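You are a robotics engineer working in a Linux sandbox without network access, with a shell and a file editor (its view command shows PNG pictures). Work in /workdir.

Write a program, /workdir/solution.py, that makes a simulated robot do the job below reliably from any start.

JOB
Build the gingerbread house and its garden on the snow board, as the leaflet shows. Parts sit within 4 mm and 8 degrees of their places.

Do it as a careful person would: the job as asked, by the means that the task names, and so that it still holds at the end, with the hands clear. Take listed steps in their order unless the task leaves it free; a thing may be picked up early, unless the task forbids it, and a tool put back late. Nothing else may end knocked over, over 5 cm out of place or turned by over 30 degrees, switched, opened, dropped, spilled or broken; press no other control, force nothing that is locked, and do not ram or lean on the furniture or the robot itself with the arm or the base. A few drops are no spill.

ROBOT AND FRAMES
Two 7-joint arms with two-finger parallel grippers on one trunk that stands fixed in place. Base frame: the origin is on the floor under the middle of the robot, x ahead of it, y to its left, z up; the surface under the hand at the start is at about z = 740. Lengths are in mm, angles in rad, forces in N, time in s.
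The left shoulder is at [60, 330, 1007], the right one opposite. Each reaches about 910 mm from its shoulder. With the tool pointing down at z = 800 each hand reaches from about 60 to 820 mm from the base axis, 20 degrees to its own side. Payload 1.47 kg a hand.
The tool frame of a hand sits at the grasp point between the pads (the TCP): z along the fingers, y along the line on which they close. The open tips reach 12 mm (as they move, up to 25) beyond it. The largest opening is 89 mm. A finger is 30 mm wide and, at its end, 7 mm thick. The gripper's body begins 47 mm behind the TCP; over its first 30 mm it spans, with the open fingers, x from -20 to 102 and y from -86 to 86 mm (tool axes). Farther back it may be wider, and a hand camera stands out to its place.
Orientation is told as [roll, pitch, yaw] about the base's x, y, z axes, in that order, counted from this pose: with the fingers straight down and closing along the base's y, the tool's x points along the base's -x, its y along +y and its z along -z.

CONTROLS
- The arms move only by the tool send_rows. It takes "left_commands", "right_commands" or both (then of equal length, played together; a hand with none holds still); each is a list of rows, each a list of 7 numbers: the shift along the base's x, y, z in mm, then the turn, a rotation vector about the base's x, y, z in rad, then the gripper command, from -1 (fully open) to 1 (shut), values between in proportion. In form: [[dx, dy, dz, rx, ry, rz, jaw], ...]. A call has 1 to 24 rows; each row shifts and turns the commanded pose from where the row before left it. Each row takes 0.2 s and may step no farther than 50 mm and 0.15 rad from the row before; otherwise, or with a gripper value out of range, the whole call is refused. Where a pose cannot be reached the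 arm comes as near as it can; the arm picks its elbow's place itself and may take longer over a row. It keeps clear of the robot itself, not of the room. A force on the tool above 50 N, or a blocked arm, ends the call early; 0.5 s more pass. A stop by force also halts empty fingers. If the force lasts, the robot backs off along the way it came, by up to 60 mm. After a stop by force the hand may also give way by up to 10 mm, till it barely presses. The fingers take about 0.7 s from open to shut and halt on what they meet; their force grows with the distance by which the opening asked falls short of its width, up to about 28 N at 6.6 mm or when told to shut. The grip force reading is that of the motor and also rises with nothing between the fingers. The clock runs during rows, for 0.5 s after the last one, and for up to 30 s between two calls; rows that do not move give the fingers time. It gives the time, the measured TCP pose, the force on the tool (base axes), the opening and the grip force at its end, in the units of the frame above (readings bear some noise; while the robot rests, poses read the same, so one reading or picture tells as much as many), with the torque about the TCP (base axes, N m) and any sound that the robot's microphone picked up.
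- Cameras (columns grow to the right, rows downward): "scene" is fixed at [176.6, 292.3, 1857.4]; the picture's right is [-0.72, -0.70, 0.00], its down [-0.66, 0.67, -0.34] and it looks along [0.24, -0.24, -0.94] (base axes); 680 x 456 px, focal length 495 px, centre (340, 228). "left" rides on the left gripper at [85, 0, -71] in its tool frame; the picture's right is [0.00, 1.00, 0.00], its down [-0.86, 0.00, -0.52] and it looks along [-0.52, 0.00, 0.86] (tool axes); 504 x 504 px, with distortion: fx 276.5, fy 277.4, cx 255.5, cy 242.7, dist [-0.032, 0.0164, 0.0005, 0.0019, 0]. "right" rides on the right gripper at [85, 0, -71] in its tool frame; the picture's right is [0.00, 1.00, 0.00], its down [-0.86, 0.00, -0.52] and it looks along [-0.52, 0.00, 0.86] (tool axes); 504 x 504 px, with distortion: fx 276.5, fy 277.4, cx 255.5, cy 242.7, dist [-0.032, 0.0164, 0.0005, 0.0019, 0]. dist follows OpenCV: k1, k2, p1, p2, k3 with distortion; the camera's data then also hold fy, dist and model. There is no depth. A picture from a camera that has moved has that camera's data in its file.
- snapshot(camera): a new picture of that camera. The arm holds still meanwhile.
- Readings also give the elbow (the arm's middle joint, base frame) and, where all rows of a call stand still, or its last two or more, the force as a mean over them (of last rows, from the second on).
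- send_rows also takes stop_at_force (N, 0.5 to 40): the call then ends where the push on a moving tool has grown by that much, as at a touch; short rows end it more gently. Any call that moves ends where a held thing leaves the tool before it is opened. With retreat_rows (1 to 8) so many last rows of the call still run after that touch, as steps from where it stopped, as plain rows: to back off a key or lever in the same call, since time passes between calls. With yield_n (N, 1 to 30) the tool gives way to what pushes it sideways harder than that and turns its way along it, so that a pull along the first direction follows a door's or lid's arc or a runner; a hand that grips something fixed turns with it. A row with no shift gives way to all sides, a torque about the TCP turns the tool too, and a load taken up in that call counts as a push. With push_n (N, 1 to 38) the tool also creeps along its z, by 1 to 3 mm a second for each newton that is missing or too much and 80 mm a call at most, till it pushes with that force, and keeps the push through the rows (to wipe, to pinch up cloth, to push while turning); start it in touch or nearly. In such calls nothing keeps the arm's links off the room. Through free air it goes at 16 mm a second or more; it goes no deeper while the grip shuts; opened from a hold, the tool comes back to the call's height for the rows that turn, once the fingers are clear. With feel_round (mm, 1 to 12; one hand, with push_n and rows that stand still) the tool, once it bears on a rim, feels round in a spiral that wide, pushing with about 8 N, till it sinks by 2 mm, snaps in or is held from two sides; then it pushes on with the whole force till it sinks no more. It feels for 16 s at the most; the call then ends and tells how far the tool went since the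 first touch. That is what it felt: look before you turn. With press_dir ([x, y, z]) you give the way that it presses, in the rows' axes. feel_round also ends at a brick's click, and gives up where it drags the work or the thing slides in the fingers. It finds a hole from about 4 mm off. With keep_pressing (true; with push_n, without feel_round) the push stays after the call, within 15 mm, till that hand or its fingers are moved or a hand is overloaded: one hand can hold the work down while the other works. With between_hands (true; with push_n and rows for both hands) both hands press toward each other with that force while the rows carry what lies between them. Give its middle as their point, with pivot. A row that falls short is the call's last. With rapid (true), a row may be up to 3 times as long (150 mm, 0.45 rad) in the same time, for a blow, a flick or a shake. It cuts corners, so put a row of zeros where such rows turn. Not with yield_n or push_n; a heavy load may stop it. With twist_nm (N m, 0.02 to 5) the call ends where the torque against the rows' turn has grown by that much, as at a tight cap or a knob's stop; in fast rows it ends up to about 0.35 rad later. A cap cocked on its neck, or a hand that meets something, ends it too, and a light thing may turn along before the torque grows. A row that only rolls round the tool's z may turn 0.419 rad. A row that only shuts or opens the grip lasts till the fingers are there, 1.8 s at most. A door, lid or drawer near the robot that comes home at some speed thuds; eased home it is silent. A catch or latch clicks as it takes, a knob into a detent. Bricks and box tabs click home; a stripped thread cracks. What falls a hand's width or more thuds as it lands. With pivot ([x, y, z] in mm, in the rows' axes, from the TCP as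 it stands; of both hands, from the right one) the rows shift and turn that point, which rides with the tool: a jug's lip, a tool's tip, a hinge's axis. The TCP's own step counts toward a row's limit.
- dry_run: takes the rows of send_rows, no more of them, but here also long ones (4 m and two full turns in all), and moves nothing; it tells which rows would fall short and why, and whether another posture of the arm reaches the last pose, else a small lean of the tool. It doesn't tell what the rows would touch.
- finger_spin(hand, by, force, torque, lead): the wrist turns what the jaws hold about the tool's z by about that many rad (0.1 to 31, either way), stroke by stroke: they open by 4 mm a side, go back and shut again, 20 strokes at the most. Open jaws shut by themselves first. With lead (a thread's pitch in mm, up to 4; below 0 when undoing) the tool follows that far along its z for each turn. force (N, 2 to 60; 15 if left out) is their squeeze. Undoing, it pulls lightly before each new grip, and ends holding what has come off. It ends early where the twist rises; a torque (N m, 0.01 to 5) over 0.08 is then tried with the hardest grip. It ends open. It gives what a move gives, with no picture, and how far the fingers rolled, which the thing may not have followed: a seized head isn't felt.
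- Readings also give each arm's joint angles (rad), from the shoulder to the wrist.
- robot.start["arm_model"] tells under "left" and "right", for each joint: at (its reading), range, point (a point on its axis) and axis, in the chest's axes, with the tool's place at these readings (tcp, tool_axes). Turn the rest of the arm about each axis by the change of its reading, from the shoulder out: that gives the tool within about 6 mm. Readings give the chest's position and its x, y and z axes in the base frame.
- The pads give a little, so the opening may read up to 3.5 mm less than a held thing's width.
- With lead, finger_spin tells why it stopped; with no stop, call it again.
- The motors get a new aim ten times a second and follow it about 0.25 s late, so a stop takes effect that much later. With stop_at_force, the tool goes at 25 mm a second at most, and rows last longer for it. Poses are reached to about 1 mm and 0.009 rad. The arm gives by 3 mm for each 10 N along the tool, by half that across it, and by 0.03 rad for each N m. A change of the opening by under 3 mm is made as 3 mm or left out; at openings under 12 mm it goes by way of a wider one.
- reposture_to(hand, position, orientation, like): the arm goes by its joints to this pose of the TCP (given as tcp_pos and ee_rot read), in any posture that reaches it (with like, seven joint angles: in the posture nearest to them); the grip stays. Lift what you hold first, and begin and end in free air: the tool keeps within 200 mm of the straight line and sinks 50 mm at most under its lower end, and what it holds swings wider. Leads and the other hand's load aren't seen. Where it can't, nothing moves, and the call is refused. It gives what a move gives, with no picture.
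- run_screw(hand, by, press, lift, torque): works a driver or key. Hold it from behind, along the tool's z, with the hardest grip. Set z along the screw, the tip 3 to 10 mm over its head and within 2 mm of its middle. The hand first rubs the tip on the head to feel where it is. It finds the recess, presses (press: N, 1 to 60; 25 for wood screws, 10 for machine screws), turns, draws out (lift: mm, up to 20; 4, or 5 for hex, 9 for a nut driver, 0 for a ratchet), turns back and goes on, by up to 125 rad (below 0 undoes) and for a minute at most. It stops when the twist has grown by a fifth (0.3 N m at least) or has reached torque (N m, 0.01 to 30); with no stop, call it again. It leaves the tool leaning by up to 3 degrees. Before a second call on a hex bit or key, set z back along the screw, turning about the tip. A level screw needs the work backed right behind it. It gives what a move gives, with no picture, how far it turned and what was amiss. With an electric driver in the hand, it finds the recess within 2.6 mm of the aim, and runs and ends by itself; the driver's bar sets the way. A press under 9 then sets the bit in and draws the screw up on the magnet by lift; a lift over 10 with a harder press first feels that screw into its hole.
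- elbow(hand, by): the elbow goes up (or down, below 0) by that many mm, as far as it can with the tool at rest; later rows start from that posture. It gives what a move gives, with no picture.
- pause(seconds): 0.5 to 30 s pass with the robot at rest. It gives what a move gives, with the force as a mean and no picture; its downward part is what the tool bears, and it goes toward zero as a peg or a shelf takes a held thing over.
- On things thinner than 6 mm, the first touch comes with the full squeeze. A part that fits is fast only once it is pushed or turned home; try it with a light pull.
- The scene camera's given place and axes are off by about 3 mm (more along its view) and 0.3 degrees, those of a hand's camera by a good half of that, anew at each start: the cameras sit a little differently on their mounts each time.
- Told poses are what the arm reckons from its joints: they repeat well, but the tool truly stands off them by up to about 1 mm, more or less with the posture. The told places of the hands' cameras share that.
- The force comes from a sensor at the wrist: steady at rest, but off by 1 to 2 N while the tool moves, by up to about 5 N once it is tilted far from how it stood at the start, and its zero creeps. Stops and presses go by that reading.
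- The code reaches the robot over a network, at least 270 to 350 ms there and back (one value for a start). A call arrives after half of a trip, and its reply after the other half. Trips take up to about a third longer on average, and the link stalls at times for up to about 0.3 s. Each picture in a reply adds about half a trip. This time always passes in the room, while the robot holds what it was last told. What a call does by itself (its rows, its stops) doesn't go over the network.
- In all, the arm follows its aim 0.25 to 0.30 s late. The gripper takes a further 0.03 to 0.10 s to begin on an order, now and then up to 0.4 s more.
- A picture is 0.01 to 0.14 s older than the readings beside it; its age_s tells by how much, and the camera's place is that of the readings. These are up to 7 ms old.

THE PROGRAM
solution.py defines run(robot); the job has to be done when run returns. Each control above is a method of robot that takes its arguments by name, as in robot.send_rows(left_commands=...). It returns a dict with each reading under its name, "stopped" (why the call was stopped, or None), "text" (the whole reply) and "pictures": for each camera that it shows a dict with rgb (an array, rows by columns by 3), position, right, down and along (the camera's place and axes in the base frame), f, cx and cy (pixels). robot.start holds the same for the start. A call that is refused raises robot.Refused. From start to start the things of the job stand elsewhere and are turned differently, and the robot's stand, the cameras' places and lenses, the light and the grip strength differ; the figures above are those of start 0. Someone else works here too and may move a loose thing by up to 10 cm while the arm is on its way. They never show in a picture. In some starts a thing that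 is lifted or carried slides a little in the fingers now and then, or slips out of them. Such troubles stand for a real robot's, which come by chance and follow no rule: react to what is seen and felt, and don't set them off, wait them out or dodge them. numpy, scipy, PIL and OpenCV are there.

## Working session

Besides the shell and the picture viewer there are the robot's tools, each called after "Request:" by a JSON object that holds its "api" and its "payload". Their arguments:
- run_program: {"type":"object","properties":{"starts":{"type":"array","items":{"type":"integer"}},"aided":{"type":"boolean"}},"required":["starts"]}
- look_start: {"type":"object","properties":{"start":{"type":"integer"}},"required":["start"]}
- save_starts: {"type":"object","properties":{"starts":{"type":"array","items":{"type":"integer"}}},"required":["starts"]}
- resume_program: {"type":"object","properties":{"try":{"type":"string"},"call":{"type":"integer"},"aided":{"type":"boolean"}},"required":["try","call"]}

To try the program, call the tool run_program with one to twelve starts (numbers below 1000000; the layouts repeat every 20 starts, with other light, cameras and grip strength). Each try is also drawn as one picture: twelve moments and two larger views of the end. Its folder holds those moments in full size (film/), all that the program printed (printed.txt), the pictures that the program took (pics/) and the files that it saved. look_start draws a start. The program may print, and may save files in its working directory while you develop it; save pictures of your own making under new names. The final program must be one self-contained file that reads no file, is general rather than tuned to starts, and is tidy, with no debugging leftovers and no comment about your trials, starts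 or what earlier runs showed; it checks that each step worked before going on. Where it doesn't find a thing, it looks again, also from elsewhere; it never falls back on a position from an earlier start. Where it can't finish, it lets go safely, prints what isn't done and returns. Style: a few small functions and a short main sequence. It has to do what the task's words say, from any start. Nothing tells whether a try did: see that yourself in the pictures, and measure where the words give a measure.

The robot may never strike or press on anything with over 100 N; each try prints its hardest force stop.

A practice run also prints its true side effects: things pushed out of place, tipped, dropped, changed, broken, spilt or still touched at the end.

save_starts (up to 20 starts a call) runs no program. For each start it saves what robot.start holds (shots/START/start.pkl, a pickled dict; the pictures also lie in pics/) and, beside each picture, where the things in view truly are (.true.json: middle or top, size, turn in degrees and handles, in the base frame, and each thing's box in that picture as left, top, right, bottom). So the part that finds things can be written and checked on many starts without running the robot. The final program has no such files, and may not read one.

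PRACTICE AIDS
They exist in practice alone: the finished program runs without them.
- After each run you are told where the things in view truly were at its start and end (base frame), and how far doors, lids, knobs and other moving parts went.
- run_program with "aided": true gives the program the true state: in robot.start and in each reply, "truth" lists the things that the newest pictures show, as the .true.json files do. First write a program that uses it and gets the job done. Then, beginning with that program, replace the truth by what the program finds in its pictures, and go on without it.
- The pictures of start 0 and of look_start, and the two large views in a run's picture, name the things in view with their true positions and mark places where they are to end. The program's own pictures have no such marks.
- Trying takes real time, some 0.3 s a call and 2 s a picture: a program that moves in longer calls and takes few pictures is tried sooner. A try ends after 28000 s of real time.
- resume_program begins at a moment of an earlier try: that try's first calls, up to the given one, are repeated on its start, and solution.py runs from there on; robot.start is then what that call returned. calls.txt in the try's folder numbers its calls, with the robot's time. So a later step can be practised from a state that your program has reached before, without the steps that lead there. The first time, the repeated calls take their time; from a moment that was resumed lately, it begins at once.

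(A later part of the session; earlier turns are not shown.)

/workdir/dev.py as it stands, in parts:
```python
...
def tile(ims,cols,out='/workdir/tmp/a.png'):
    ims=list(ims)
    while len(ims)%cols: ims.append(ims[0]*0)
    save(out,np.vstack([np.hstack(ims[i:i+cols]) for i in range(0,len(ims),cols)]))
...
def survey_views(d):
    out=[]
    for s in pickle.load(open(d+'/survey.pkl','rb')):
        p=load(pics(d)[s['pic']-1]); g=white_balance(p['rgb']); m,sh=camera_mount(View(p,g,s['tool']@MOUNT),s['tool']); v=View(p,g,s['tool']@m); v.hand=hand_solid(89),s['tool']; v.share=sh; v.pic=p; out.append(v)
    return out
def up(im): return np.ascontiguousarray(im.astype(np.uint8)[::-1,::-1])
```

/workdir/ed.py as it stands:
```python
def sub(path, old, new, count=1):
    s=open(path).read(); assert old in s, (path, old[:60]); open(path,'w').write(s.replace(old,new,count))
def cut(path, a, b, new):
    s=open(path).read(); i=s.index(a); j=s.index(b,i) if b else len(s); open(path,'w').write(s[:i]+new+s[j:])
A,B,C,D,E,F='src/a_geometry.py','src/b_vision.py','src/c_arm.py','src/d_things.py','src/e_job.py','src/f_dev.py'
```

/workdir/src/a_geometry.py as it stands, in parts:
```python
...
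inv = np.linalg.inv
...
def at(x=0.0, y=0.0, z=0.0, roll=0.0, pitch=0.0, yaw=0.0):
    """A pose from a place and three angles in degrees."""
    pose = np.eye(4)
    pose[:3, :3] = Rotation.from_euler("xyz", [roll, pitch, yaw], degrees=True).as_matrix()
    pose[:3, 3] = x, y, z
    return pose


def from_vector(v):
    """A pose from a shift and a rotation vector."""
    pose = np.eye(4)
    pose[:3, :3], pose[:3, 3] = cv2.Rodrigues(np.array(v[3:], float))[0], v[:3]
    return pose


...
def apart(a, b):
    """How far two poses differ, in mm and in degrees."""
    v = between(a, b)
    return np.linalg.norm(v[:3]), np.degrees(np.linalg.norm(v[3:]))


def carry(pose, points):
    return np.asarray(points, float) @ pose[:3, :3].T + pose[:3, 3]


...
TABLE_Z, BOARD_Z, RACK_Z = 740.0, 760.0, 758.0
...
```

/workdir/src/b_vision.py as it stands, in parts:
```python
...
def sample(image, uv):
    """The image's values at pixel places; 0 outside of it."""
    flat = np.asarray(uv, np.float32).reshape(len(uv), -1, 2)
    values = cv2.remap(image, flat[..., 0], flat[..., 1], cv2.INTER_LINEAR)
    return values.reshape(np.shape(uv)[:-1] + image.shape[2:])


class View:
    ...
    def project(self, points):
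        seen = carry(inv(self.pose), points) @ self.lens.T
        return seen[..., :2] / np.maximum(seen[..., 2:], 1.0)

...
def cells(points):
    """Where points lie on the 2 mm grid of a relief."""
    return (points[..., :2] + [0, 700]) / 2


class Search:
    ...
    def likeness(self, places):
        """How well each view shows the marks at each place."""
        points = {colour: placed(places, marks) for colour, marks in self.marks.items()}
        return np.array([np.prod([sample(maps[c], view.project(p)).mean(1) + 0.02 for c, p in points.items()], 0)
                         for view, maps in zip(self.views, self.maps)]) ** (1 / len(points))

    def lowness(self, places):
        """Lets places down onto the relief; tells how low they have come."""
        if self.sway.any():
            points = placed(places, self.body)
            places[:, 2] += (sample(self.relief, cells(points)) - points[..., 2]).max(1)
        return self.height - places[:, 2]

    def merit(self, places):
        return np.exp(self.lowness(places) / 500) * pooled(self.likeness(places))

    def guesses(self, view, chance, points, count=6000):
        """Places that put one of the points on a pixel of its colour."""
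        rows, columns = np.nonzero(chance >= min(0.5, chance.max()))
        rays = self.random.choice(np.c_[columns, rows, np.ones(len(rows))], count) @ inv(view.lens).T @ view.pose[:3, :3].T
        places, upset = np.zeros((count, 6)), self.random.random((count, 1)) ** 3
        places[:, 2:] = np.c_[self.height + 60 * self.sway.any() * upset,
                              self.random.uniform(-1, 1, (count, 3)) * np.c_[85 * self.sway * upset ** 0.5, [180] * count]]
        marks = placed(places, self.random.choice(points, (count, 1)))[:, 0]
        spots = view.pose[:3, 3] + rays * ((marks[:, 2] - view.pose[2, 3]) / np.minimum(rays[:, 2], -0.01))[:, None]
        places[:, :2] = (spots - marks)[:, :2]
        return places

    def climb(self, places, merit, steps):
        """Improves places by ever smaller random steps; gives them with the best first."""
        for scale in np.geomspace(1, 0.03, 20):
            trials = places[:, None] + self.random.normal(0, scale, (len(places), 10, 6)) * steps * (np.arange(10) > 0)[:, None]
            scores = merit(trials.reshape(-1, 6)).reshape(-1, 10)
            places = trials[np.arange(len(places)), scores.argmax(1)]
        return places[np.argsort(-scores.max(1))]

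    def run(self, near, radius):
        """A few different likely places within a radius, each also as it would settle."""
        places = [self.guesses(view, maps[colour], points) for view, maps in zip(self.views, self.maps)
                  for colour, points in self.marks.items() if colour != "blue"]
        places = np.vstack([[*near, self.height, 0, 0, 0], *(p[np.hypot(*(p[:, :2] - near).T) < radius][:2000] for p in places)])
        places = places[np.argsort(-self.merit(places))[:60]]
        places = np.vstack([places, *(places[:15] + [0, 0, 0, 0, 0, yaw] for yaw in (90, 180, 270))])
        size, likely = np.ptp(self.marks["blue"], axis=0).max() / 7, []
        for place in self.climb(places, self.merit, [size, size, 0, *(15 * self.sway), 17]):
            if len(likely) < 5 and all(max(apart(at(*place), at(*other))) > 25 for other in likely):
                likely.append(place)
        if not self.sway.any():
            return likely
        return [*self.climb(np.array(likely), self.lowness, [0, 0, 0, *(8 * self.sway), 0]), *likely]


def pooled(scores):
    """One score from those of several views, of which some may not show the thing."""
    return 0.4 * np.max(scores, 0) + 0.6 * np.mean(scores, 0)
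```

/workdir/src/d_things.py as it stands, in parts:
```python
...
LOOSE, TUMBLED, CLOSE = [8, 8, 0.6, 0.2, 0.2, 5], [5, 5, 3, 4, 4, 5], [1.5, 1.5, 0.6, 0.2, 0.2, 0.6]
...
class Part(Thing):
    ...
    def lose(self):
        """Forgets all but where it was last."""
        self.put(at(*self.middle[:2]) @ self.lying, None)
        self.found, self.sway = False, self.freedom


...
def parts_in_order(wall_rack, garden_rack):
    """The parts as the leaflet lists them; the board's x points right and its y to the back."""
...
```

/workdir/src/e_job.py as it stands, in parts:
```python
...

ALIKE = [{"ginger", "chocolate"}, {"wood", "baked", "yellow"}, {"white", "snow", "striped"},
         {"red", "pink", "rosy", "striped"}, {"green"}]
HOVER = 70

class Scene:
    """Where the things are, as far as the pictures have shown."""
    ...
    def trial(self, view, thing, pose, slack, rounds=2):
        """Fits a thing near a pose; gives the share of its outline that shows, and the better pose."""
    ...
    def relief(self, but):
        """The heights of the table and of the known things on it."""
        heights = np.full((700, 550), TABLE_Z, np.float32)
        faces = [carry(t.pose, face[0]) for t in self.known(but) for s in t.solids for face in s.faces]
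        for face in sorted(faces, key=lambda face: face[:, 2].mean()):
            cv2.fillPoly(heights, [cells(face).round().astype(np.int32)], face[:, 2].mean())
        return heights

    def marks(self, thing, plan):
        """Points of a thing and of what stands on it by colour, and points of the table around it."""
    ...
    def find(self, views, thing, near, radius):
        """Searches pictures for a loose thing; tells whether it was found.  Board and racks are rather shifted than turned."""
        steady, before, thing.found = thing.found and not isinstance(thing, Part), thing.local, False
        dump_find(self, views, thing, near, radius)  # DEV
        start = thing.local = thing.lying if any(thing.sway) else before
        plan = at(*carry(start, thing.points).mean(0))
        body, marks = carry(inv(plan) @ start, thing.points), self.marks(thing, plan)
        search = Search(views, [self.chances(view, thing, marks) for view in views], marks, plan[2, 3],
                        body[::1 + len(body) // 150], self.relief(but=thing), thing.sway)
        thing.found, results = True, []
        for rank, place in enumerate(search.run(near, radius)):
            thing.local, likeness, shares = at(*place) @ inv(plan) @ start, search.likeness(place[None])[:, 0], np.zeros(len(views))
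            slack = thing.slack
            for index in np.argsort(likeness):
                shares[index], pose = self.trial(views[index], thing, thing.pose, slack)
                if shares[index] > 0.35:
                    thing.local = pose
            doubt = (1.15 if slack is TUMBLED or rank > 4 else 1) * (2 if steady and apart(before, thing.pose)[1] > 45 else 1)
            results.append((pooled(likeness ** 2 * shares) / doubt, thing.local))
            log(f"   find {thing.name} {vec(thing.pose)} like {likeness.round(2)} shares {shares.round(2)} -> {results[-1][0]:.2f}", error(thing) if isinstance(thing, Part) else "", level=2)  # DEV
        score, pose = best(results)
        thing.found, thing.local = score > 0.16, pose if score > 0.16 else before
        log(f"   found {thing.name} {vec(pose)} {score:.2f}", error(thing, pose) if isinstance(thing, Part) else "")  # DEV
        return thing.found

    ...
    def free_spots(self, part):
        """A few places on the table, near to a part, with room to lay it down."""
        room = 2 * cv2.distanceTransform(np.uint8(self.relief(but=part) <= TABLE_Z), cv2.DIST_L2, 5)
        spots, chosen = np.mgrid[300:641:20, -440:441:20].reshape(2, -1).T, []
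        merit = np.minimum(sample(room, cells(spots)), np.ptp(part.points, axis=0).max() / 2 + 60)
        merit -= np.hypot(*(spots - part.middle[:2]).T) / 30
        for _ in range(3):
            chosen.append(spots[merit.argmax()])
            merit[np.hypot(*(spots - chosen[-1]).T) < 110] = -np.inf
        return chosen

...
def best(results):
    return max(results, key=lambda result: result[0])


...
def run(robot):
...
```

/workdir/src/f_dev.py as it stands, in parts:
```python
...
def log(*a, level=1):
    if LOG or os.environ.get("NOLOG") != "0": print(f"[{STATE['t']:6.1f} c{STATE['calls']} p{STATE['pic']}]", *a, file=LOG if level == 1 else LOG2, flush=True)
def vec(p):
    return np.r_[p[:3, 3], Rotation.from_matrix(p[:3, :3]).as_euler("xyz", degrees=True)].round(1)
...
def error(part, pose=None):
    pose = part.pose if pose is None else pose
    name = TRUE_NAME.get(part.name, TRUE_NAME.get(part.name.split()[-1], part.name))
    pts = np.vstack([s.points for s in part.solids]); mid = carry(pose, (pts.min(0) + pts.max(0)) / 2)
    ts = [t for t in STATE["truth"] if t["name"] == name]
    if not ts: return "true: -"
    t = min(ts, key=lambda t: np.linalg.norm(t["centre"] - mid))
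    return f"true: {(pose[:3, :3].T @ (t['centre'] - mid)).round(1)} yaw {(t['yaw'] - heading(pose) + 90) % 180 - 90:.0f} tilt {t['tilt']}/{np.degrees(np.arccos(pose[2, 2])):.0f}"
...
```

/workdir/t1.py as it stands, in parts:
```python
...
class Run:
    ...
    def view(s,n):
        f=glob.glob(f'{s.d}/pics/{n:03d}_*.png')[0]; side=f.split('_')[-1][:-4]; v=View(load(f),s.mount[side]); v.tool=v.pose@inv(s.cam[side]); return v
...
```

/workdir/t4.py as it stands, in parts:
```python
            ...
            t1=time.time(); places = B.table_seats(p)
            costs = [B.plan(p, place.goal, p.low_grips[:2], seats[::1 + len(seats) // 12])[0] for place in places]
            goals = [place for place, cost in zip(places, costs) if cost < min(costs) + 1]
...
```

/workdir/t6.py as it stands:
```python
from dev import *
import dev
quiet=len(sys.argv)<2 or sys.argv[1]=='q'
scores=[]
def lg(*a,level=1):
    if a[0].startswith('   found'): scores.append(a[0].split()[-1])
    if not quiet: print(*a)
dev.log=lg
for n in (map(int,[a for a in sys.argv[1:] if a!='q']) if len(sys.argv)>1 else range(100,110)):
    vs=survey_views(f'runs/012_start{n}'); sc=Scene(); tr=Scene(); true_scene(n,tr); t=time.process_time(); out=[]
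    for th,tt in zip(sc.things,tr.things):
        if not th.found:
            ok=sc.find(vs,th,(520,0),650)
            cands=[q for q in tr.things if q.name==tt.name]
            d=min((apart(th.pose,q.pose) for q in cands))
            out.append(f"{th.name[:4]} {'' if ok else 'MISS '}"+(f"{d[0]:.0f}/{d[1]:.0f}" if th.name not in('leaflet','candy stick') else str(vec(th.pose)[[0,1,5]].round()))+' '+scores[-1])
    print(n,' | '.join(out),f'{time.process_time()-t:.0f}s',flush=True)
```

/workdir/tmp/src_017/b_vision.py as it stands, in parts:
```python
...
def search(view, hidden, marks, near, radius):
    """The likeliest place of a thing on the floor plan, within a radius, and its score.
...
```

```bash
cd /workdir; export OMP_NUM_THREADS=1; grep -E "find (wall|red|yell|leaf)" runs/019_start104/log.txt runs/020_start100/log.txt runs/020_start106/log.txt | cut -c1-160 | head -30; python3 t6.py 101 | grep -E "red|leaf" | cut -c1-200; python3 - <<'EOF'
from dev import *
tile([up(v.rgb) for n in (104,101) for v in survey_views(f'runs/012_start{n}')[::-1]],2)
EOF
```

```text
runs/019_start104/log.txt:[  24.5 c14 p2]    find wall rack [ 373.7 -282.7  757.9    0.1    0.   176.3] score 0.62 share 0.22
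runs/019_start104/log.txt:[  24.5 c14 p2]    find wall rack [ 581.7  406.5  758.1    0.    -0.  -106.1] score 0.77 share 0.83
runs/019_start104/log.txt:[  24.5 c14 p2]    find leaflet [750.8 -80.9 740.9  -0.    0.  -98.3] score 0.70 share 0.79
runs/019_start104/log.txt:[  24.5 c14 p2]    find leaflet [753.6 -78.4 739.8  -0.    0.  -98.3] score 0.61 share 0.92
runs/019_start104/log.txt:[  24.5 c14 p2]    find red lollipop [300.2 120.  751.   -0.   78.  -84.8] score 0.93 share 0.92
runs/019_start104/log.txt:[  24.5 c14 p2]    find red lollipop [300.7 121.  751.   -0.   78.  -84.3] score 0.95 share 0.95
runs/019_start104/log.txt:[  24.5 c14 p2]    find yellow lollipop [309.1 -33.9 751.    0.   78.  -96.3] score 0.93 share 0.97
runs/019_start104/log.txt:[  24.5 c14 p2]    find yellow lollipop [309.6 -33.7 750.9  -0.   78.  -97.3] score 0.91 share 0.97
runs/020_start100/log.txt:[  22.0 c14 p2]    find wall rack [ 295.7 -155.7  758.    -0.    -0.    94.2] score 0.63 share 0.25
runs/020_start100/log.txt:[  22.0 c14 p2]    find wall rack [546.1 403.2 757.8  -0.1   0.  -90.9] score 0.77 share 0.76
runs/020_start100/log.txt:[  22.0 c14 p2]    find leaflet [ 702.4 -103.8  741.     0.1    0.   -91.7] score 0.75 share 0.83
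runs/020_start100/log.txt:[  22.0 c14 p2]    find leaflet [ 701.6 -105.2  739.8   -0.     0.   -91.7] score 0.67 share 0.84
runs/020_start100/log.txt:[  22.0 c14 p2]    find red lollipop [566.6 -31.2 751.    0.   78.  135.7] score 0.84 share 0.75
runs/020_start100/log.txt:[  22.0 c14 p2]    find red lollipop [565.5 -32.9 751.   -0.   78.  134.8] score 0.84 share 0.77
runs/020_start100/log.txt:[  22.0 c14 p2]    find yellow lollipop [253.8  64.1 751.    0.   78.  -17.8] score 0.77 share 0.98
runs/020_start100/log.txt:[  22.0 c14 p2]    find yellow lollipop [ 253.3   62.6  750.9    0.    78.  -109.5] score 0.93 share 0.95
runs/020_start106/log.txt:[  31.4 c16 p2]    find wall rack [608.8 210.1 758.1  -0.    0.  -84.8] score 0.71 share 0.82
runs/020_start106/log.txt:[  31.4 c16 p2]    find wall rack [608.  209.9 757.1   0.   -0.2 -85.4] score 0.89 share 0.91
runs/020_start106/log.txt:[  31.4 c16 p2]    find leaflet [ 728.2 -208.1  739.9   -0.    -0.1  -90. ] score 0.86 share 0.83
runs/020_start106/log.txt:[  31.4 c16 p2]    find leaflet [304.5 333.  740.   -0.   -0.   90. ] score 0.49 share 0.71
runs/020_start106/log.txt:[  31.4 c16 p2]    find red lollipop [ 410.  -468.2  751.1    0.    78.   -43.5] score 0.92 share 0.95
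runs/020_start106/log.txt:[  31.4 c16 p2]    find red lollipop [768.6   2.7 750.9  -0.   78.  179.7] score 0.38 share 0.76
runs/020_start106/log.txt:[  31.4 c16 p2]    find yellow lollipop [ 419.5   93.1  751.1    0.    78.  -167.2] score 0.48 share 0.38
runs/020_start106/log.txt:[  31.4 c16 p2]    find yellow lollipop [768.6   2.7 750.9  -0.   78.  179.7] score 0.38 share 0.76
runs/020_start106/log.txt:[  59.1 c30 p4]    find yellow lollipop [ 643.5 -509.7  750.9    0.    78.  -112.3] score 0.70 share 0.79
runs/020_start106/log.txt:[  59.1 c30 p4]    find yellow lollipop [428.4  93.  751.    0.   78.  168.9] score 0.40 share 0.80
   find leaflet [ 750.8 -183.8  739.8   -0.1   -0.1  -85. ] like [0.87 0.52] shares [0.84 0.82] -> 0.51 
   find leaflet [ 759.5 -281.8  739.8   -0.    -0.   -85. ] like [0.71 0.37] shares [0.42 0.98] -> 0.19 
   find leaflet [741.3 -76.1 739.8  -0.    0.1 -84.9] like [0.61 0.46] shares [0.47 0.44] -> 0.15 
   find leaflet [ 672.8 -226.8  740.     0.     0.   -47.2] like [0.54 0.44] shares [0.21 0.1 ] -> 0.05 
   find leaflet [ 689.8 -245.8  740.     0.     0.    19.6] like [0.58 0.33] shares [0.19 0.23] -> 0.05 
   found leaflet [ 750.8 -183.8  739.8   -0.1   -0.1  -85. ] 0.51 
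   find red lollipop [1134.3  141.    10.6    0.    78.2 -169.4] like [0.09 0.26] shares [0.   0.58] -> 0.03 true: -
   find red lollipop [1177.9  148.1   10.6   -0.    78.2    7.3] like [0.09 0.26] shares [0.   0.48] -> 0.02 true: -
   find red lollipop [1170.3  132.1   10.6    0.    78.2  -84. ] like [0.09 0.2 ] shares [0.   0.29] -> 0.01 true: -
   find red lollipop [1154.1  134.5   10.5    0.    78.2 -121.6] like [0.09 0.26] shares [0.   0.42] -> 0.02 true: -
   find red lollipop [1158.1  151.5   10.5   -0.    85.8   18.3] like [0.09 0.25] shares [0.   0.85] -> 0.04 true: -
   find red lollipop [1154.7  134.2   10.6    0.    80.2 -121. ] like [0.09 0.26] shares [0.   0.41] -> 0.02 true: -
   find red lollipop [1134.9  140.8   10.6    0.    78.3 -168.5] like [0.09 0.26] shares [0.   0.58] -> 0.02 true: -
   find red lollipop [1179.7  150.8   10.4  180.    87.5 -172.1] like [0.09 0.26] shares [0.  0.4] -> 0.02 true: -
   find red lollipop [1170.4  132.1   10.1  180.    79.8   96. ] like [0.09 0.26] shares [0.   0.32] -> 0.01 true: -
   find red lollipop [1156.5  154.4   10.6  180.    28.6 -163.4] like [0.09 0.26] shares [0.   0.81] -> 0.03 true: -
   found red lollipop [1158.1  151.5   10.5   -0.    85.8   18.3] 0.04 true: -
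101 snow 2/0 0.91 | wall 3/0 0.53 | gard 2/0 0.29 | leaf [ 751. -184.  -85.] 0.51 | roof 1/0 0.55 | roof 3/0 0.51 | cand [609. -90. 111.] 0.43 | red  MISS 722/102 0.04 | yell MISS 797/77 0.02 12s
```

View /workdir/tmp/a.png

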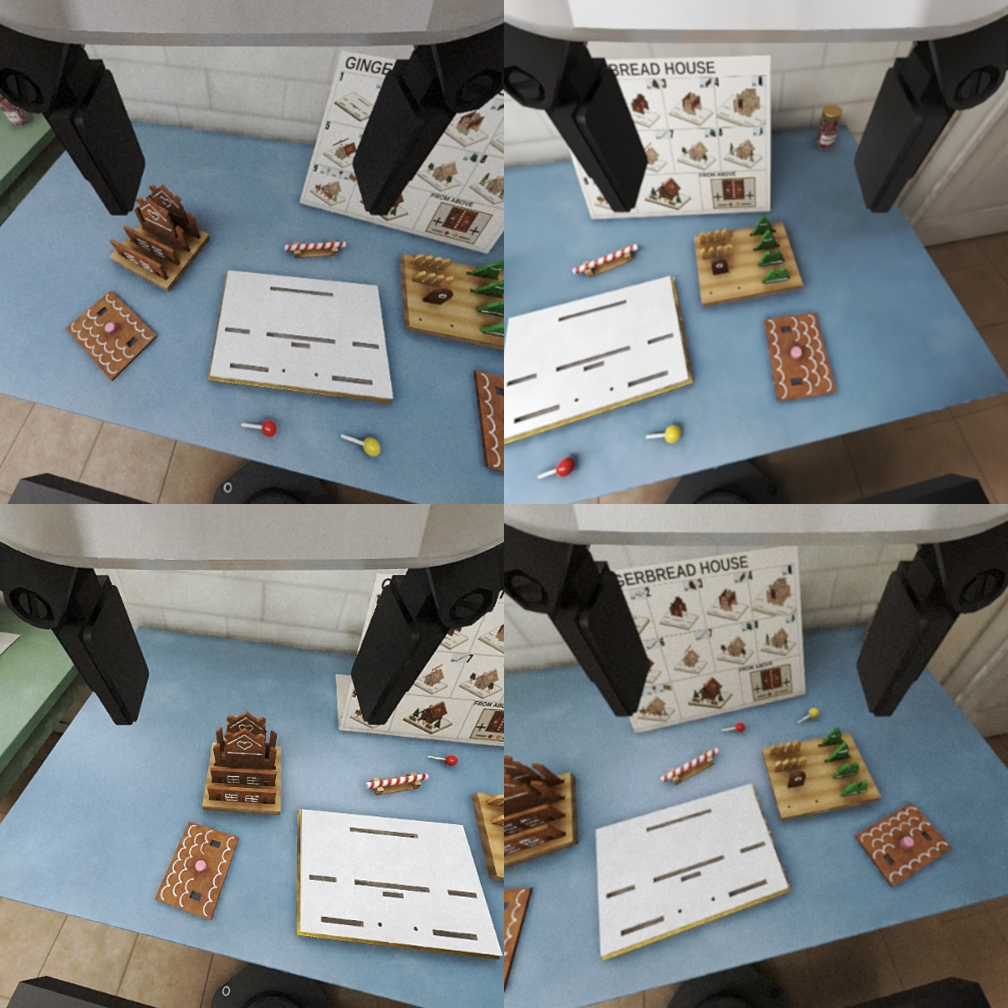

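```bash
cd /workdir; python3 - <<'EOF'
from ed import *
sub(B,'places[:, 2] += (sample(self.relief, cells(points)) - points[..., 2]).max(1)','places[:, 2] += (TABLE_Z + sample(self.relief, cells(points)) - points[..., 2]).max(1)')
sub(B,'''    def merit(self, places):
        return np.exp(self.lowness(places) / 500) * pooled(self.likeness(places))
''','''    def pooled(self, places, scores):
        """One score for each place from those of the views, not all of which need show it."""
        shown = np.array([np.abs(view.project(places[:, :3]) - view.lens[:2, 2]).max(1) < 235 for view in self.views])
        return 0.4 * scores.max(0) + 0.6 * (scores * shown).sum(0) / shown.sum(0).clip(1)

    def merit(self, places):
        return np.exp(self.lowness(places) / 500) * self.pooled(places, self.likeness(places))
''')
cut(B,'\n\ndef pooled(scores)',None,'')
sub(B,'if len(likely) < 5 and','if len(likely) < 4 and')
sub(E,'''        """The heights of the table and of the known things on it."""
        heights = np.full((700, 550), TABLE_Z, np.float32)''','''        """How high the known things stand over the table."""
        heights = np.zeros((700, 550), np.float32)''')
sub(E,'face[:, 2].mean())\n        return heights','face[:, 2].mean() - TABLE_Z)\n        return heights')
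sub(E,'self.relief(but=part) <= TABLE_Z','self.relief(but=part) < 1')
cut(E,'        thing.found, results = True, []','        thing.found, thing.local = score','''
        def judge(pose):
            thing.local, shares = pose, np.zeros((len(views), 1))
            slack = thing.slack
            for index in np.argsort(search.likeness(place_of(pose @ inv(start) @ plan)[None])[:, 0]):
                shares[index], pose = self.trial(views[index], thing, thing.pose, slack)
                if shares[index] > 0.35:
                    thing.local = pose
            place = place_of(thing.pose @ inv(start) @ plan)[None]
            doubt = (1.15 if slack is TUMBLED else 1) * (2 if steady and apart(before, thing.pose)[1] > 45 else 1)
            log(f"   find {thing.name} {vec(thing.pose)} like {search.likeness(place)[:, 0].round(2)} shares {shares[:, 0].round(2)} -> {search.pooled(place, search.likeness(place) ** 2 * shares)[0] / doubt:.2f}", error(thing) if isinstance(thing, Part) else "", level=2)  # DEV
            return search.pooled(place, search.likeness(place) ** 2 * shares)[0] / doubt, thing.local

        thing.found = True
        score, pose = best(judge(at(*place) @ inv(plan) @ start) for place in search.run(near, radius))
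        middle = at(*carry(pose, thing.solids[0].middle))
        score, pose = best([(score, pose), *(judge(middle @ at(yaw=yaw) @ inv(middle) @ pose) for yaw in (90, 180, 270))])
''')
sub(A,'''def from_vector(v):''','''def place_of(pose):
    return np.r_[pose[:3, 3], Rotation.from_matrix(pose[:3, :3]).as_euler("xyz", degrees=True)]


def from_vector(v):''')
EOF
export OMP_NUM_THREADS=1; (python3 t6.py q 100 101 102 103 104 > tmp/o1.txt 2>&1 &  python3 t6.py q 105 106 107 108 109 > tmp/o2.txt 2>&1; wait); cat tmp/o1.txt tmp/o2.txt
```

```text
100 snow 2/0 0.78 | wall 3/1 0.34 | gard 1/1 0.39 | leaf [ 704. -105.  -92.] 0.41 | roof 1/0 0.64 | roof 2/1 0.54 | cand [592. 171.  71.] 0.49 | red  2/3 0.55 | yell 21/33 0.80 14s
101 snow 2/0 0.84 | wall 3/0 0.50 | gard 2/0 0.33 | leaf [ 751. -184.  -85.] 0.50 | roof 1/0 0.77 | roof 3/0 0.72 | cand [609. -90. 111.] 0.40 | red  2/3 0.57 | yell 3/12 0.43 14s
102 snow 3/0 0.84 | wall 2/0 0.45 | gard 1/1 0.41 | leaf [ 671. -271. -101.] 0.19 | roof 1/0 0.74 | roof 2/0 0.51 | cand [585.  79.  96.] 0.42 | red  3/37 0.56 | yell 6/7 0.58 14s
103 snow 1/1 0.82 | wall 1/0 0.46 | gard 0/0 0.39 | leaf [ 808. -174.  -79.] 0.46 | roof 1/0 0.70 | roof 1/0 0.69 | cand [704.  74. 119.] 0.41 | red  3/4 0.76 | yell 5/6 0.54 15s
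104 snow 2/0 0.76 | wall 1/1 0.40 | gard 2/0 0.37 | leaf [751. -81. -98.] 0.39 | roof 1/0 0.70 | roof 2/0 0.62 | cand [650.  81. 106.] 0.45 | red  5/8 0.85 | yell 1/2 0.79 14s
105 snow 2/1 0.79 | wall 3/0 0.53 | gard 2/0 0.48 | leaf [ 732. -138.  -97.] 0.39 | roof 1/0 0.69 | roof 1/0 0.59 | cand [640. 135. 106.] 0.45 | red  1/2 0.84 | yell 15/22 0.72 13s
106 snow 4/0 0.79 | wall 4/0 0.49 | gard 3/0 0.36 | leaf [ 727. -206.  -90.] 0.62 | roof 2/0 0.71 | roof 2/0 0.62 | cand [672. -59. 100.] 0.42 | red  34/55 0.78 | yell MISS 820/95 0.14 14s
107 snow 4/1 0.84 | wall 1/0 0.52 | gard 2/0 0.60 | leaf [ 647. -130.  -91.] 0.41 | roof 2/0 0.71 | roof 2/0 0.70 | cand [606.   7.  89.] 0.44 | red  13/19 0.88 | yell 2/10 0.65 14s
108 snow 2/0 0.74 | wall 1/1 0.36 | gard 4/0 0.32 | leaf MISS [0. 0. 0.] 0.09 | roof 3/0 0.62 | roof 1/0 0.46 | cand [625. 218. 104.] 0.41 | red  27/41 0.84 | yell 5/8 0.90 14s
109 snow 2/0 0.82 | wall 4/0 0.55 | gard 2/0 0.44 | leaf [ 847. -119.  -85.] 0.35 | roof 2/0 0.71 | roof 2/1 0.68 | cand [725.  43. -58.] 0.36 | red  1/2 0.72 | yell 1/1 0.48 14s
```

```bash
cd /workdir; export OMP_NUM_THREADS=1; python3 - <<'EOF'
from ed import *
cut(B,'        if not self.sway.any():\n            return likely',None,'''        if not self.sway.any():
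            return [(place, 1.0) for place in likely]
        settled = self.climb(np.array(likely), self.lowness, [0, 0, 0, *(8 * self.sway), 0])
        return [*((place, 1.0) for place in self.climb(settled, self.merit, [size, size, 0, 0, 0, 10])),
                *((place, 1.5) for place in likely)]
''')
sub(B,'"""A few different likely places within a radius, each also as it would settle."""','"""A few different likely places within a radius, and how doubtful they are for not having settled."""')
sub(E,'def judge(pose):','def judge(pose, doubt):')
sub(E,'doubt = (1.15 if slack is TUMBLED else 1) * (2','doubt *= (1.15 if slack is TUMBLED else 1) * (2')
sub(E,'* shares)[0] / doubt, thing.local\n','* shares)[0] / doubt, thing.local\n')
cut(E,'        score, pose = best(judge(at(*place)','        thing.found, thing.local = score','''        score, pose = best(judge(at(*place) @ inv(plan) @ start, doubt) for place, doubt in search.run(near, radius))
        thing.local = pose
        turns = [at(*thing.middle) @ at(yaw=yaw) @ at(*-thing.middle) for yaw in (90, 180, 270) if thing.slack is LOOSE]
        score, pose = best([(score, pose), *(judge(turn @ pose, 1.0) for turn in turns)])
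''')
EOF
python3 t6.py 102 108 | grep -E "leaf" | cut -c1-200
```

```text
   find leaflet [ 670.9 -271.   739.8   -0.    -0.  -101.3] like [0.7  0.33] shares [0.39 0.82] -> 0.19 
   find leaflet [ 567.7 -303.3  740.     0.     0.   -31. ] like [0.64 0.11] shares [0.2  0.03] -> 0.08 
   find leaflet [ 544.  -112.5  740.     0.     0.  -148.8] like [0.63 0.34] shares [0.15 0.22] -> 0.06 
   find leaflet [ 497.1 -154.3  740.1    0.     0.   171.3] like [0.56 0.29] shares [0.22 0.36] -> 0.07 
   find leaflet [ 725.7 -353.   739.8   -0.    -0.   -11.3] like [0.24 0.02] shares [0.19 0.  ] -> 0.01 
   find leaflet [ 807.7 -298.2  739.8   -0.    -0.    78.7] like [0.32 0.12] shares [0.17 0.27] -> 0.02 
   find leaflet [ 752.9 -216.2  739.8   -0.    -0.   168.7] like [0.2  0.12] shares [0.11 0.26] -> 0.00 
   found leaflet [ 670.9 -271.   739.8   -0.    -0.  -101.3] 0.19 
102 snow 3/0 0.84 | wall 2/0 0.45 | gard 1/1 0.41 | leaf [ 671. -271. -101.] 0.19 | roof 1/0 0.74 | roof 2/0 0.51 | cand [585.  79.  96.] 0.42 | red  2/3 0.55 | yell 1/1 0.56 13s
   find leaflet [ 547.9  -98.3  740.     0.     0.  -177.6] like [0.61 0.35] shares [0.18 0.28] -> 0.07 
   find leaflet [ 618.7 -105.7  740.    -0.    -0.  -171.8] like [0.55 0.33] shares [0.24 0.38] -> 0.07 
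   find leaflet [ 659.9 -302.6  740.     0.     0.    11.8] like [0.58 0.15] shares [0.14 0.14] -> 0.05 
   find leaflet [ 562.8 -260.2  740.     0.     0.     0.7] like [0.58 0.22] shares [0.26 0.15] -> 0.09 
   find leaflet [ 631.6 -189.6  740.     0.     0.    90.7] like [0.22 0.18] shares [0.05 0.19] -> 0.00 
   find leaflet [ 565.4 -120.4  740.    -0.    -0.   179. ] like [0.4 0.3] shares [0.22 0.36] -> 0.04 
   find leaflet [ 492.2 -191.4  740.     0.     0.   -89.3] like [0.37 0.28] shares [0.22 0.23] -> 0.03 
   found leaflet [ 562.8 -260.2  740.     0.     0.     0.7] 0.09 
108 snow 2/0 0.74 | wall 1/1 0.36 | gard 4/0 0.32 | leaf MISS [0. 0. 0.] 0.09 | roof 3/0 0.62 | roof 1/0 0.46 | cand [625. 218. 104.] 0.41 | red  2/2 0.82 | yell 2/2 0.68 13s
```

```bash
cd /workdir; export OMP_NUM_THREADS=1; python3 - <<'EOF'
from ed import *
cut(B,'    def climb(self','        if not self.sway.any():\n            return [(place','''    def climb(self, places, merit, steps, scales=np.geomspace(1, 0.03, 16)):
        """Improves places by ever smaller random steps; gives them with the best first."""
        for scale in scales:
            trials = places[:, None] + self.random.normal(0, scale, (len(places), 10, 6)) * steps * (np.arange(10) > 0)[:, None]
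            scores = merit(trials.reshape(-1, 6)).reshape(-1, 10)
            places = trials[np.arange(len(places)), scores.argmax(1)]
        return places[np.argsort(-scores.max(1))]

    def run(self, near, radius):
        """A few different likely places within a radius, and how doubtful they are for not having settled."""
        places = [self.guesses(view, maps[colour], points) for view, maps in zip(self.views, self.maps)
                  for colour, points in self.marks.items() if colour != "blue"]
        places = np.vstack([[*near, self.height, 0, 0, 0], *(p[np.hypot(*(p[:, :2] - near).T) < radius][:3000] for p in places)])
        size, likely = np.ptp(self.marks["blue"], axis=0).max() / 7, []
        steps = [size, size, 0, *(15 * self.sway), 17]
        places = self.climb(places[np.argsort(-self.merit(places))[:300]], self.merit, steps, [1, 0.8, 0.6, 0.5, 0.4])
        places = np.vstack([places[:50], *(places[:10] + [0, 0, 0, 0, 0, yaw] for yaw in (90, 180, 270))])
        for place in self.climb(places, self.merit, steps):
            if len(likely) < 4 and all(max(apart(at(*place), at(*other))) > 25 for other in likely):
                likely.append(place)
''')
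sub(B,'count=6000','count=9000')
cut(E,'ALIKE = [','HOVER','''ALIKE = [{"ginger", "chocolate"}, {"wood", "baked", "yellow"}, {"white", "snow", "striped"},
         {"red", "pink", "rosy", "striped"}, {"green"}, {"printed", "ginger", "wood", "baked"}]
''')
EOF
(python3 t6.py q 100 101 102 103 104 > tmp/o1.txt 2>&1 &  python3 t6.py q 105 106 107 108 109 > tmp/o2.txt 2>&1; wait); cat tmp/o1.txt tmp/o2.txt
```

```text
100 snow 2/0 0.78 | wall 3/1 0.34 | gard 1/1 0.39 | leaf [ 704. -105.  -92.] 0.41 | roof 1/0 0.64 | roof 2/1 0.54 | cand [592. 171.  71.] 0.48 | red  2/3 0.54 | yell 1/179 0.76 15s
101 snow 2/0 0.84 | wall 3/0 0.50 | gard 2/0 0.33 | leaf [ 751. -184.  -85.] 0.50 | roof 1/0 0.77 | roof 3/0 0.72 | cand [609. -90. 111.] 0.40 | red  1/2 0.53 | yell 3/11 0.43 16s
102 snow 3/0 0.84 | wall 2/0 0.45 | gard 1/1 0.41 | leaf [ 694. -155. -101.] 0.46 | roof 1/0 0.74 | roof 2/0 0.51 | cand [585.  80.  96.] 0.42 | red  2/3 0.55 | yell 1/1 0.54 16s
103 snow 1/1 0.82 | wall 1/0 0.46 | gard 0/0 0.39 | leaf [ 808. -174.  -79.] 0.46 | roof 1/0 0.69 | roof 1/0 0.69 | cand [704.  74. 119.] 0.41 | red  1/2 0.74 | yell 3/6 0.56 16s
104 snow 2/0 0.76 | wall 1/1 0.40 | gard 2/0 0.37 | leaf [752. -81. -98.] 0.39 | roof 1/0 0.70 | roof 2/0 0.62 | cand [650.  81. 106.] 0.45 | red  1/3 0.84 | yell 1/2 0.79 15s
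105 snow 2/1 0.79 | wall 3/0 0.53 | gard 2/0 0.48 | leaf [ 732. -138.  -97.] 0.39 | roof 1/0 0.69 | roof 1/0 0.59 | cand [640. 135. 106.] 0.45 | red  1/2 0.84 | yell 1/2 0.59 15s
106 snow 4/0 0.79 | wall 4/0 0.49 | gard 3/1 0.37 | leaf [ 727. -206.  -90.] 0.61 | roof 2/0 0.71 | roof 2/0 0.62 | cand [672. -59. 100.] 0.41 | red  1/3 0.78 | yell MISS 820/95 0.15 16s
107 snow 4/1 0.84 | wall 1/0 0.52 | gard 2/0 0.60 | leaf [ 647. -130.  -91.] 0.41 | roof 2/0 0.71 | roof 2/0 0.70 | cand [606.   7.  89.] 0.44 | red  2/2 0.76 | yell 3/1 0.64 16s
108 snow 2/0 0.74 | wall 1/1 0.36 | gard 4/0 0.32 | leaf [ 763.  -37. -102.] 0.36 | roof 3/0 0.62 | roof 1/0 0.45 | cand [625. 218. 104.] 0.41 | red  2/2 0.82 | yell 5/8 0.90 16s
109 snow 2/0 0.82 | wall 4/0 0.55 | gard 2/0 0.44 | leaf [ 847. -119.  -85.] 0.35 | roof 2/0 0.71 | roof 2/1 0.68 | cand [725.  43. -58.] 0.36 | red  1/2 0.73 | yell 9/10 0.30 15s
```

```bash
cd /workdir; export OMP_NUM_THREADS=1; python3 - <<'EOF'
from ed import *
sub(B,'''            scores = merit(trials.reshape(-1, 6))''','''            trials[..., 3:5] = trials[..., 3:5].clip(-90, 90)
            scores = merit(trials.reshape(-1, 6))''')
EOF
cat > t19.py <<'EOF'
# false positives: search for an extra part when all are known
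from dev import *
import dev
scores=[]
def lg(*a,level=1):
    if a[0].startswith('   found'): scores.append(a[0])
dev.log=lg
for n in map(int,sys.argv[1:]):
    vs=survey_views(f'runs/012_start{n}'); sc=Scene(); t=time.process_time()
    for th in sc.things:
        if not th.found: sc.find(vs,th,(520,0),650)
    print(n,scores[-2:])
    extra=parts_in_order(*sc.things[1:3]); out=[]
    for i in (0,2,4,5,7,8,10,12,14,15):
        p=extra[i]; p.lose(); sc.things.append(p); sc.find(vs,p,(520,0),650); sc.things.pop()
        w=scores[-1].replace('[',' ').replace(']',' ').split(); out.append(f'{p.name[:6]} {w[-1]} ({float(w[-7]):.0f},{float(w[-6]):.0f},{float(w[-5]):.0f})')
    print(n,' | '.join(out),f'{time.process_time()-t:.0f}s',flush=True)
EOF
(python3 t19.py 100 101 102 > tmp/o1.txt 2>&1 &  python3 t19.py 106 107 109 > tmp/o2.txt 2>&1; wait); cat tmp/o1.txt tmp/o2.txt
```

```text
100 ['   found red lollipop [566.3 -33.2 750.6  -0.   78.2 134.5] 0.54', '   found yellow lollipop [ 253.6   62.3  750.5   -0.    78.2 -110.1] 0.75']
100 gable 0.06 (559,107,818) | side w 0.09 (549,198,823) | door 0.09 (204,-396,756) | roof p 0.04 (880,-482,784) | candy  0.22 (911,-496,767) | lower  0.03 (448,-238,779) | upper  0.06 (455,-255,808) | fence 0.25 (556,154,788) | red lo 0.00 (688,513,751) | yellow 0.00 (256,66,771) 31s
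101 ['   found red lollipop [ 691.2 -211.8  750.5   -0.    78.2  -99.8] 0.53', '   found yellow lollipop [ 697.8 -390.8  750.6   -0.    78.2  -66. ] 0.43']
101 gable 0.12 (548,-51,812) | side w 0.18 (556,-78,810) | door 0.14 (239,-459,743) | roof p 0.05 (512,214,811) | candy  0.00 (664,246,791) | lower  0.01 (565,-368,776) | upper  0.00 (577,-368,830) | fence 0.03 (218,-341,743) | red lo 0.01 (679,-209,764) | yellow 0.03 (312,1,767) 29s
102 ['   found red lollipop [ 231.9   35.   750.6    0.    78.2 -175. ] 0.55', '   found yellow lollipop [ 578.9  -33.3  750.5   -0.    78.2 -158.7] 0.54']
102 gable 0.13 (541,154,802) | side w 0.13 (534,114,824) | door 0.13 (200,-488,756) | roof p 0.03 (916,-553,740) | candy  0.17 (886,-531,781) | lower  0.04 (556,-289,815) | upper  0.06 (594,-307,765) | fence 0.44 (302,52,800) | red lo 0.07 (860,-531,750) | yellow 0.02 (308,38,766) 32s
106 ['   found red lollipop [ 410.4 -467.8  750.5    0.    78.2  -43. ] 0.78', '   found yellow lollipop [ 641.3 -504.3  750.6   -0.    78.2 -135.8] 0.15']
106 gable 0.16 (605,-21,821) | side w 0.25 (622,-7,799) | door 0.13 (288,-586,743) | roof p 0.02 (636,237,814) | candy  0.05 (696,274,759) | lower  0.02 (680,-413,780) | upper  0.04 (632,-408,789) | fence 0.04 (263,-499,743) | red lo 0.00 (407,-458,768) | yellow 0.15 (641,-504,751) 30s
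107 ['   found red lollipop [ 267.8 -118.5  750.5   -0.    78.2  135.5] 0.76', '   found yellow lollipop [ 588.4 -461.3  750.5   -0.    78.2   15.9] 0.64']
107 gable 0.14 (552,46,821) | side w 0.18 (555,-8,823) | door 0.12 (595,-0,763) | roof p 0.00 (673,335,740) | candy  0.00 (642,347,791) | lower  0.02 (502,-339,796) | upper  0.04 (425,-326,828) | fence 0.40 (324,91,802) | red lo 0.00 (268,-119,769) | yellow 0.02 (322,108,766) 30s
109 ['   found red lollipop [ 649.7 -459.   750.5   -0.    78.2  -20.6] 0.73', '   found yellow lollipop [750.9 -93.9 756.5  -0.   69.9  49.9] 0.30']
109 gable 0.11 (713,-47,805) | side w 0.20 (668,42,796) | door 0.26 (699,60,755) | roof p 0.00 (784,310,752) | candy  0.00 (809,324,746) | lower  0.06 (671,-371,776) | upper  0.07 (677,-323,797) | fence 0.26 (420,-12,740) | red lo 0.04 (1104,238,750) | yellow 0.03 (378,111,760) 32s
```

```bash
cd /workdir; export OMP_NUM_THREADS=1; sed -i 's/p.low_grips\[:2\]/p.low_grips/' t4.py; (python3 t4.py 0 1 2 3 4 5 6 7 8 9 > tmp/o1.txt 2>&1 &  python3 t4.py 10 11 12 13 14 15 16 17 18 19 > tmp/o2.txt 2>&1; wait); cat tmp/o1.txt tmp/o2.txt
```

```text
0 [415.  99. -92.] L0:0.2 L0:0.1 L0:0.3 L0:0.3 L3:1.2 L2:0.6 L0:0.5 L1:0.2 L5:0.7 R0:0.3 R0:0.7 R0:0.2 R1:1.0 R1:0.7 FAIL-red lollipop (turn 0.8 n14 0.1 [620. 140.] 11s) R0:1.2 18
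1 [426. -66. -84.] L3:0.2 L3:0.2 L3:0.4 L3:0.4 R0:1.5 L0:0.7 R2:0.4 R1:0.3 R3:0.2 R3:0.2 R3:0.2 R3:0.1 R1:0.7 R1:1.1 R1:1.4 FAIL-yellow lollipop (turn 0.9 n11 0.6 [ 620. -140.] 10s) 14
2 [407.  52. -92.] L0:0.2 L0:0.1 L0:0.4 L0:0.4 L3:1.2 L0:1.4 R2:0.7 L0:0.2 R0:0.5 R0:0.3 R0:0.3 R0:0.1 R1:0.7 R1:0.7 L1:1.5 FAIL-yellow lollipop (turn 0.8 n11 0.1 [640. 200.] 10s) 16
3 [506. -10. -83.] L0:0.2 L0:0.1 L0:0.3 L0:0.3 R0:1.4 L0:0.4 R2:0.3 L0:0.4 R3:0.2 R3:0.2 R3:0.2 R3:0.1 R1:0.6 R1:0.8 L0:1.4 R0:0.8 5
4 [467.  92. -84.] L0:0.2 L0:0.1 L0:0.3 L0:0.3 L3:1.0 R2:0.5 L0:0.4 L0:0.2 L5:0.8 R0:0.2 R0:0.6 R0:0.1 R1:0.8 R1:0.9 L0:1.2 L1:1.8 8
5 [483.  38. -90.] L3:0.2 L3:0.1 L3:0.3 L3:0.3 R0:1.2 L0:0.6 R2:0.6 L1:0.2 R3:0.4 R3:0.2 R3:0.3 R3:0.1 R1:0.7 R1:0.7 R0:2.1 R0:1.0 8
6 [510. -63.  82.] L3:0.3 L3:0.1 L3:0.3 L3:0.4 R0:1.1 R2:0.4 L0:0.4 L1:1.2 R3:0.1 R3:0.2 R3:0.1 R3:0.1 R1:0.3 FAIL-fence R0:1.7 R0:0.8 5
7 [431.   6. -89.] L3:0.2 L3:0.1 L3:0.4 L3:0.3 R0:1.3 R2:1.0 L0:0.7 L1:0.2 R0:0.4 R0:0.3 R0:0.2 R0:0.1 R1:0.7 R1:0.7 R0:1.5 FAIL-yellow lollipop (turn 0.7 n16 0.1 [ 620. -320.] 10s) 16
8 [449. 100.  98.] L0:0.2 L0:0.1 L0:0.3 L0:0.3 L3:0.7 L0:0.6 R2:0.5 L1:0.2 R3:0.1 R3:2.2 R3:0.1 R3:1.0 R1:0.5 L2:1.8 R1:1.2 R0:1.7 5
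9 [525.  -2. -73.] L5:0.5 L3:0.2 L3:0.3 L3:0.3 R2:1.7 R2:0.3 L0:0.4 L1:0.6 R3:0.2 R3:0.1 R3:0.2 R3:0.1 R1:0.8 R2:1.9 FAIL-red lollipop (turn 1.1 n17 0.1 [ 480. -440.] 11s) FAIL-yellow lollipop (turn 0.9 n19 0.6 [ 460. -380.] 14s) 28
10 [453.   2. -84.] L3:0.2 L3:0.1 L3:0.3 L3:0.3 R0:1.4 R2:0.5 L2:0.8 L0:0.2 R0:0.3 R0:0.2 R0:0.2 R0:0.1 R1:0.7 R1:0.8 L1:4.9 (turn 0.9 n16 0.7 [ 400. -280.] 18s) FAIL-yellow lollipop (turn 1.0 n13 0.4 [420. 240.] 16s) 40
11 [377.  68. 179.] L0:0.3 L0:0.1 L0:0.4 L0:0.3 L3:1.4 L2:0.4 L2:0.7 L0:0.5 R0:0.3 R0:0.4 R0:0.2 R0:0.3 L4:1.0 R1:1.2 L1:2.0 R1:1.9 8
12 [424.  61. -93.] L0:0.2 L0:0.1 L0:0.3 L0:0.3 R0:1.2 R2:1.0 L0:0.7 L0:0.2 R0:0.6 R0:0.3 R0:0.4 R0:0.1 R1:0.8 R1:0.7 R1:2.2 L0:1.7 7
13 [471.   8. -88.] L3:0.2 L3:0.1 L3:0.3 L3:0.3 R0:1.3 R2:0.6 L0:0.6 L0:0.2 R3:0.3 R3:0.2 R3:0.2 R3:0.1 R1:0.6 R1:0.7 L0:1.2 FAIL-yellow lollipop (turn 0.9 n17 0.6 [ 360. -300.] 20s) 25
14 [516.  88. -87.] L0:0.2 L0:0.1 L0:0.3 L0:0.3 L3:1.1 R2:0.4 L0:0.3 L1:0.2 L5:0.7 R0:0.2 R0:1.1 R0:0.1 R1:0.8 R1:0.6 FAIL-red lollipop (turn 0.8 n17 0.1 [ 640. -400.] 10s) FAIL-yellow lollipop (turn 0.8 n19 0.2 [ 640. -400.] 17s) 31
15 [479.  57. -93.] L3:0.2 L3:0.1 L3:0.3 L3:0.3 R0:1.2 L2:0.6 R2:0.6 L1:0.2 R0:0.6 R0:0.2 R0:0.3 R0:0.1 R1:0.7 R1:0.8 FAIL-red lollipop (turn 0.9 n17 0.4 [ 420. -240.] 17s) R0:1.4 23
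16 [385.  15. -94.] L3:0.2 L3:0.2 L3:0.4 L3:0.3 R0:1.2 L0:0.7 R2:0.7 L1:0.3 R3:0.3 R3:0.3 R3:0.3 R3:0.2 R1:0.7 R1:0.8 R0:1.4 L0:2.7 6
17 [464.  63.  95.] L4:1.0 L3:0.2 L0:0.3 L0:0.3 L3:0.9 R0:0.7 L0:0.4 L1:0.2 R3:0.1 R3:0.8 R3:0.1 R3:0.4 R1:0.5 L2:2.2 FAIL-red lollipop (turn 0.9 n2 inf None 10s) L1:1.3 14
18 [555.  96. -99.] L0:0.4 L0:0.1 L0:0.3 L0:0.2 R3:1.1 R2:0.4 L0:0.2 L1:0.5 FAIL-lower tree R0:0.2 R2:2.0 R0:0.1 R4:1.4 R4:0.9 FAIL-red lollipop (turn 0.8 n19 0.7 [ 640. -400.] 14s) FAIL-yellow lollipop (turn 0.7 n18 1.4 [ 460. -260.] 15s) 32
19 [396.  40. -80.] L0:0.2 L0:0.1 L0:0.4 L0:0.3 L3:1.2 L0:1.1 R2:0.9 L0:0.2 R0:0.4 R0:0.3 R0:0.3 R0:0.1 R1:0.7 R1:0.8 R0:2.3 R1:1.2 8
```

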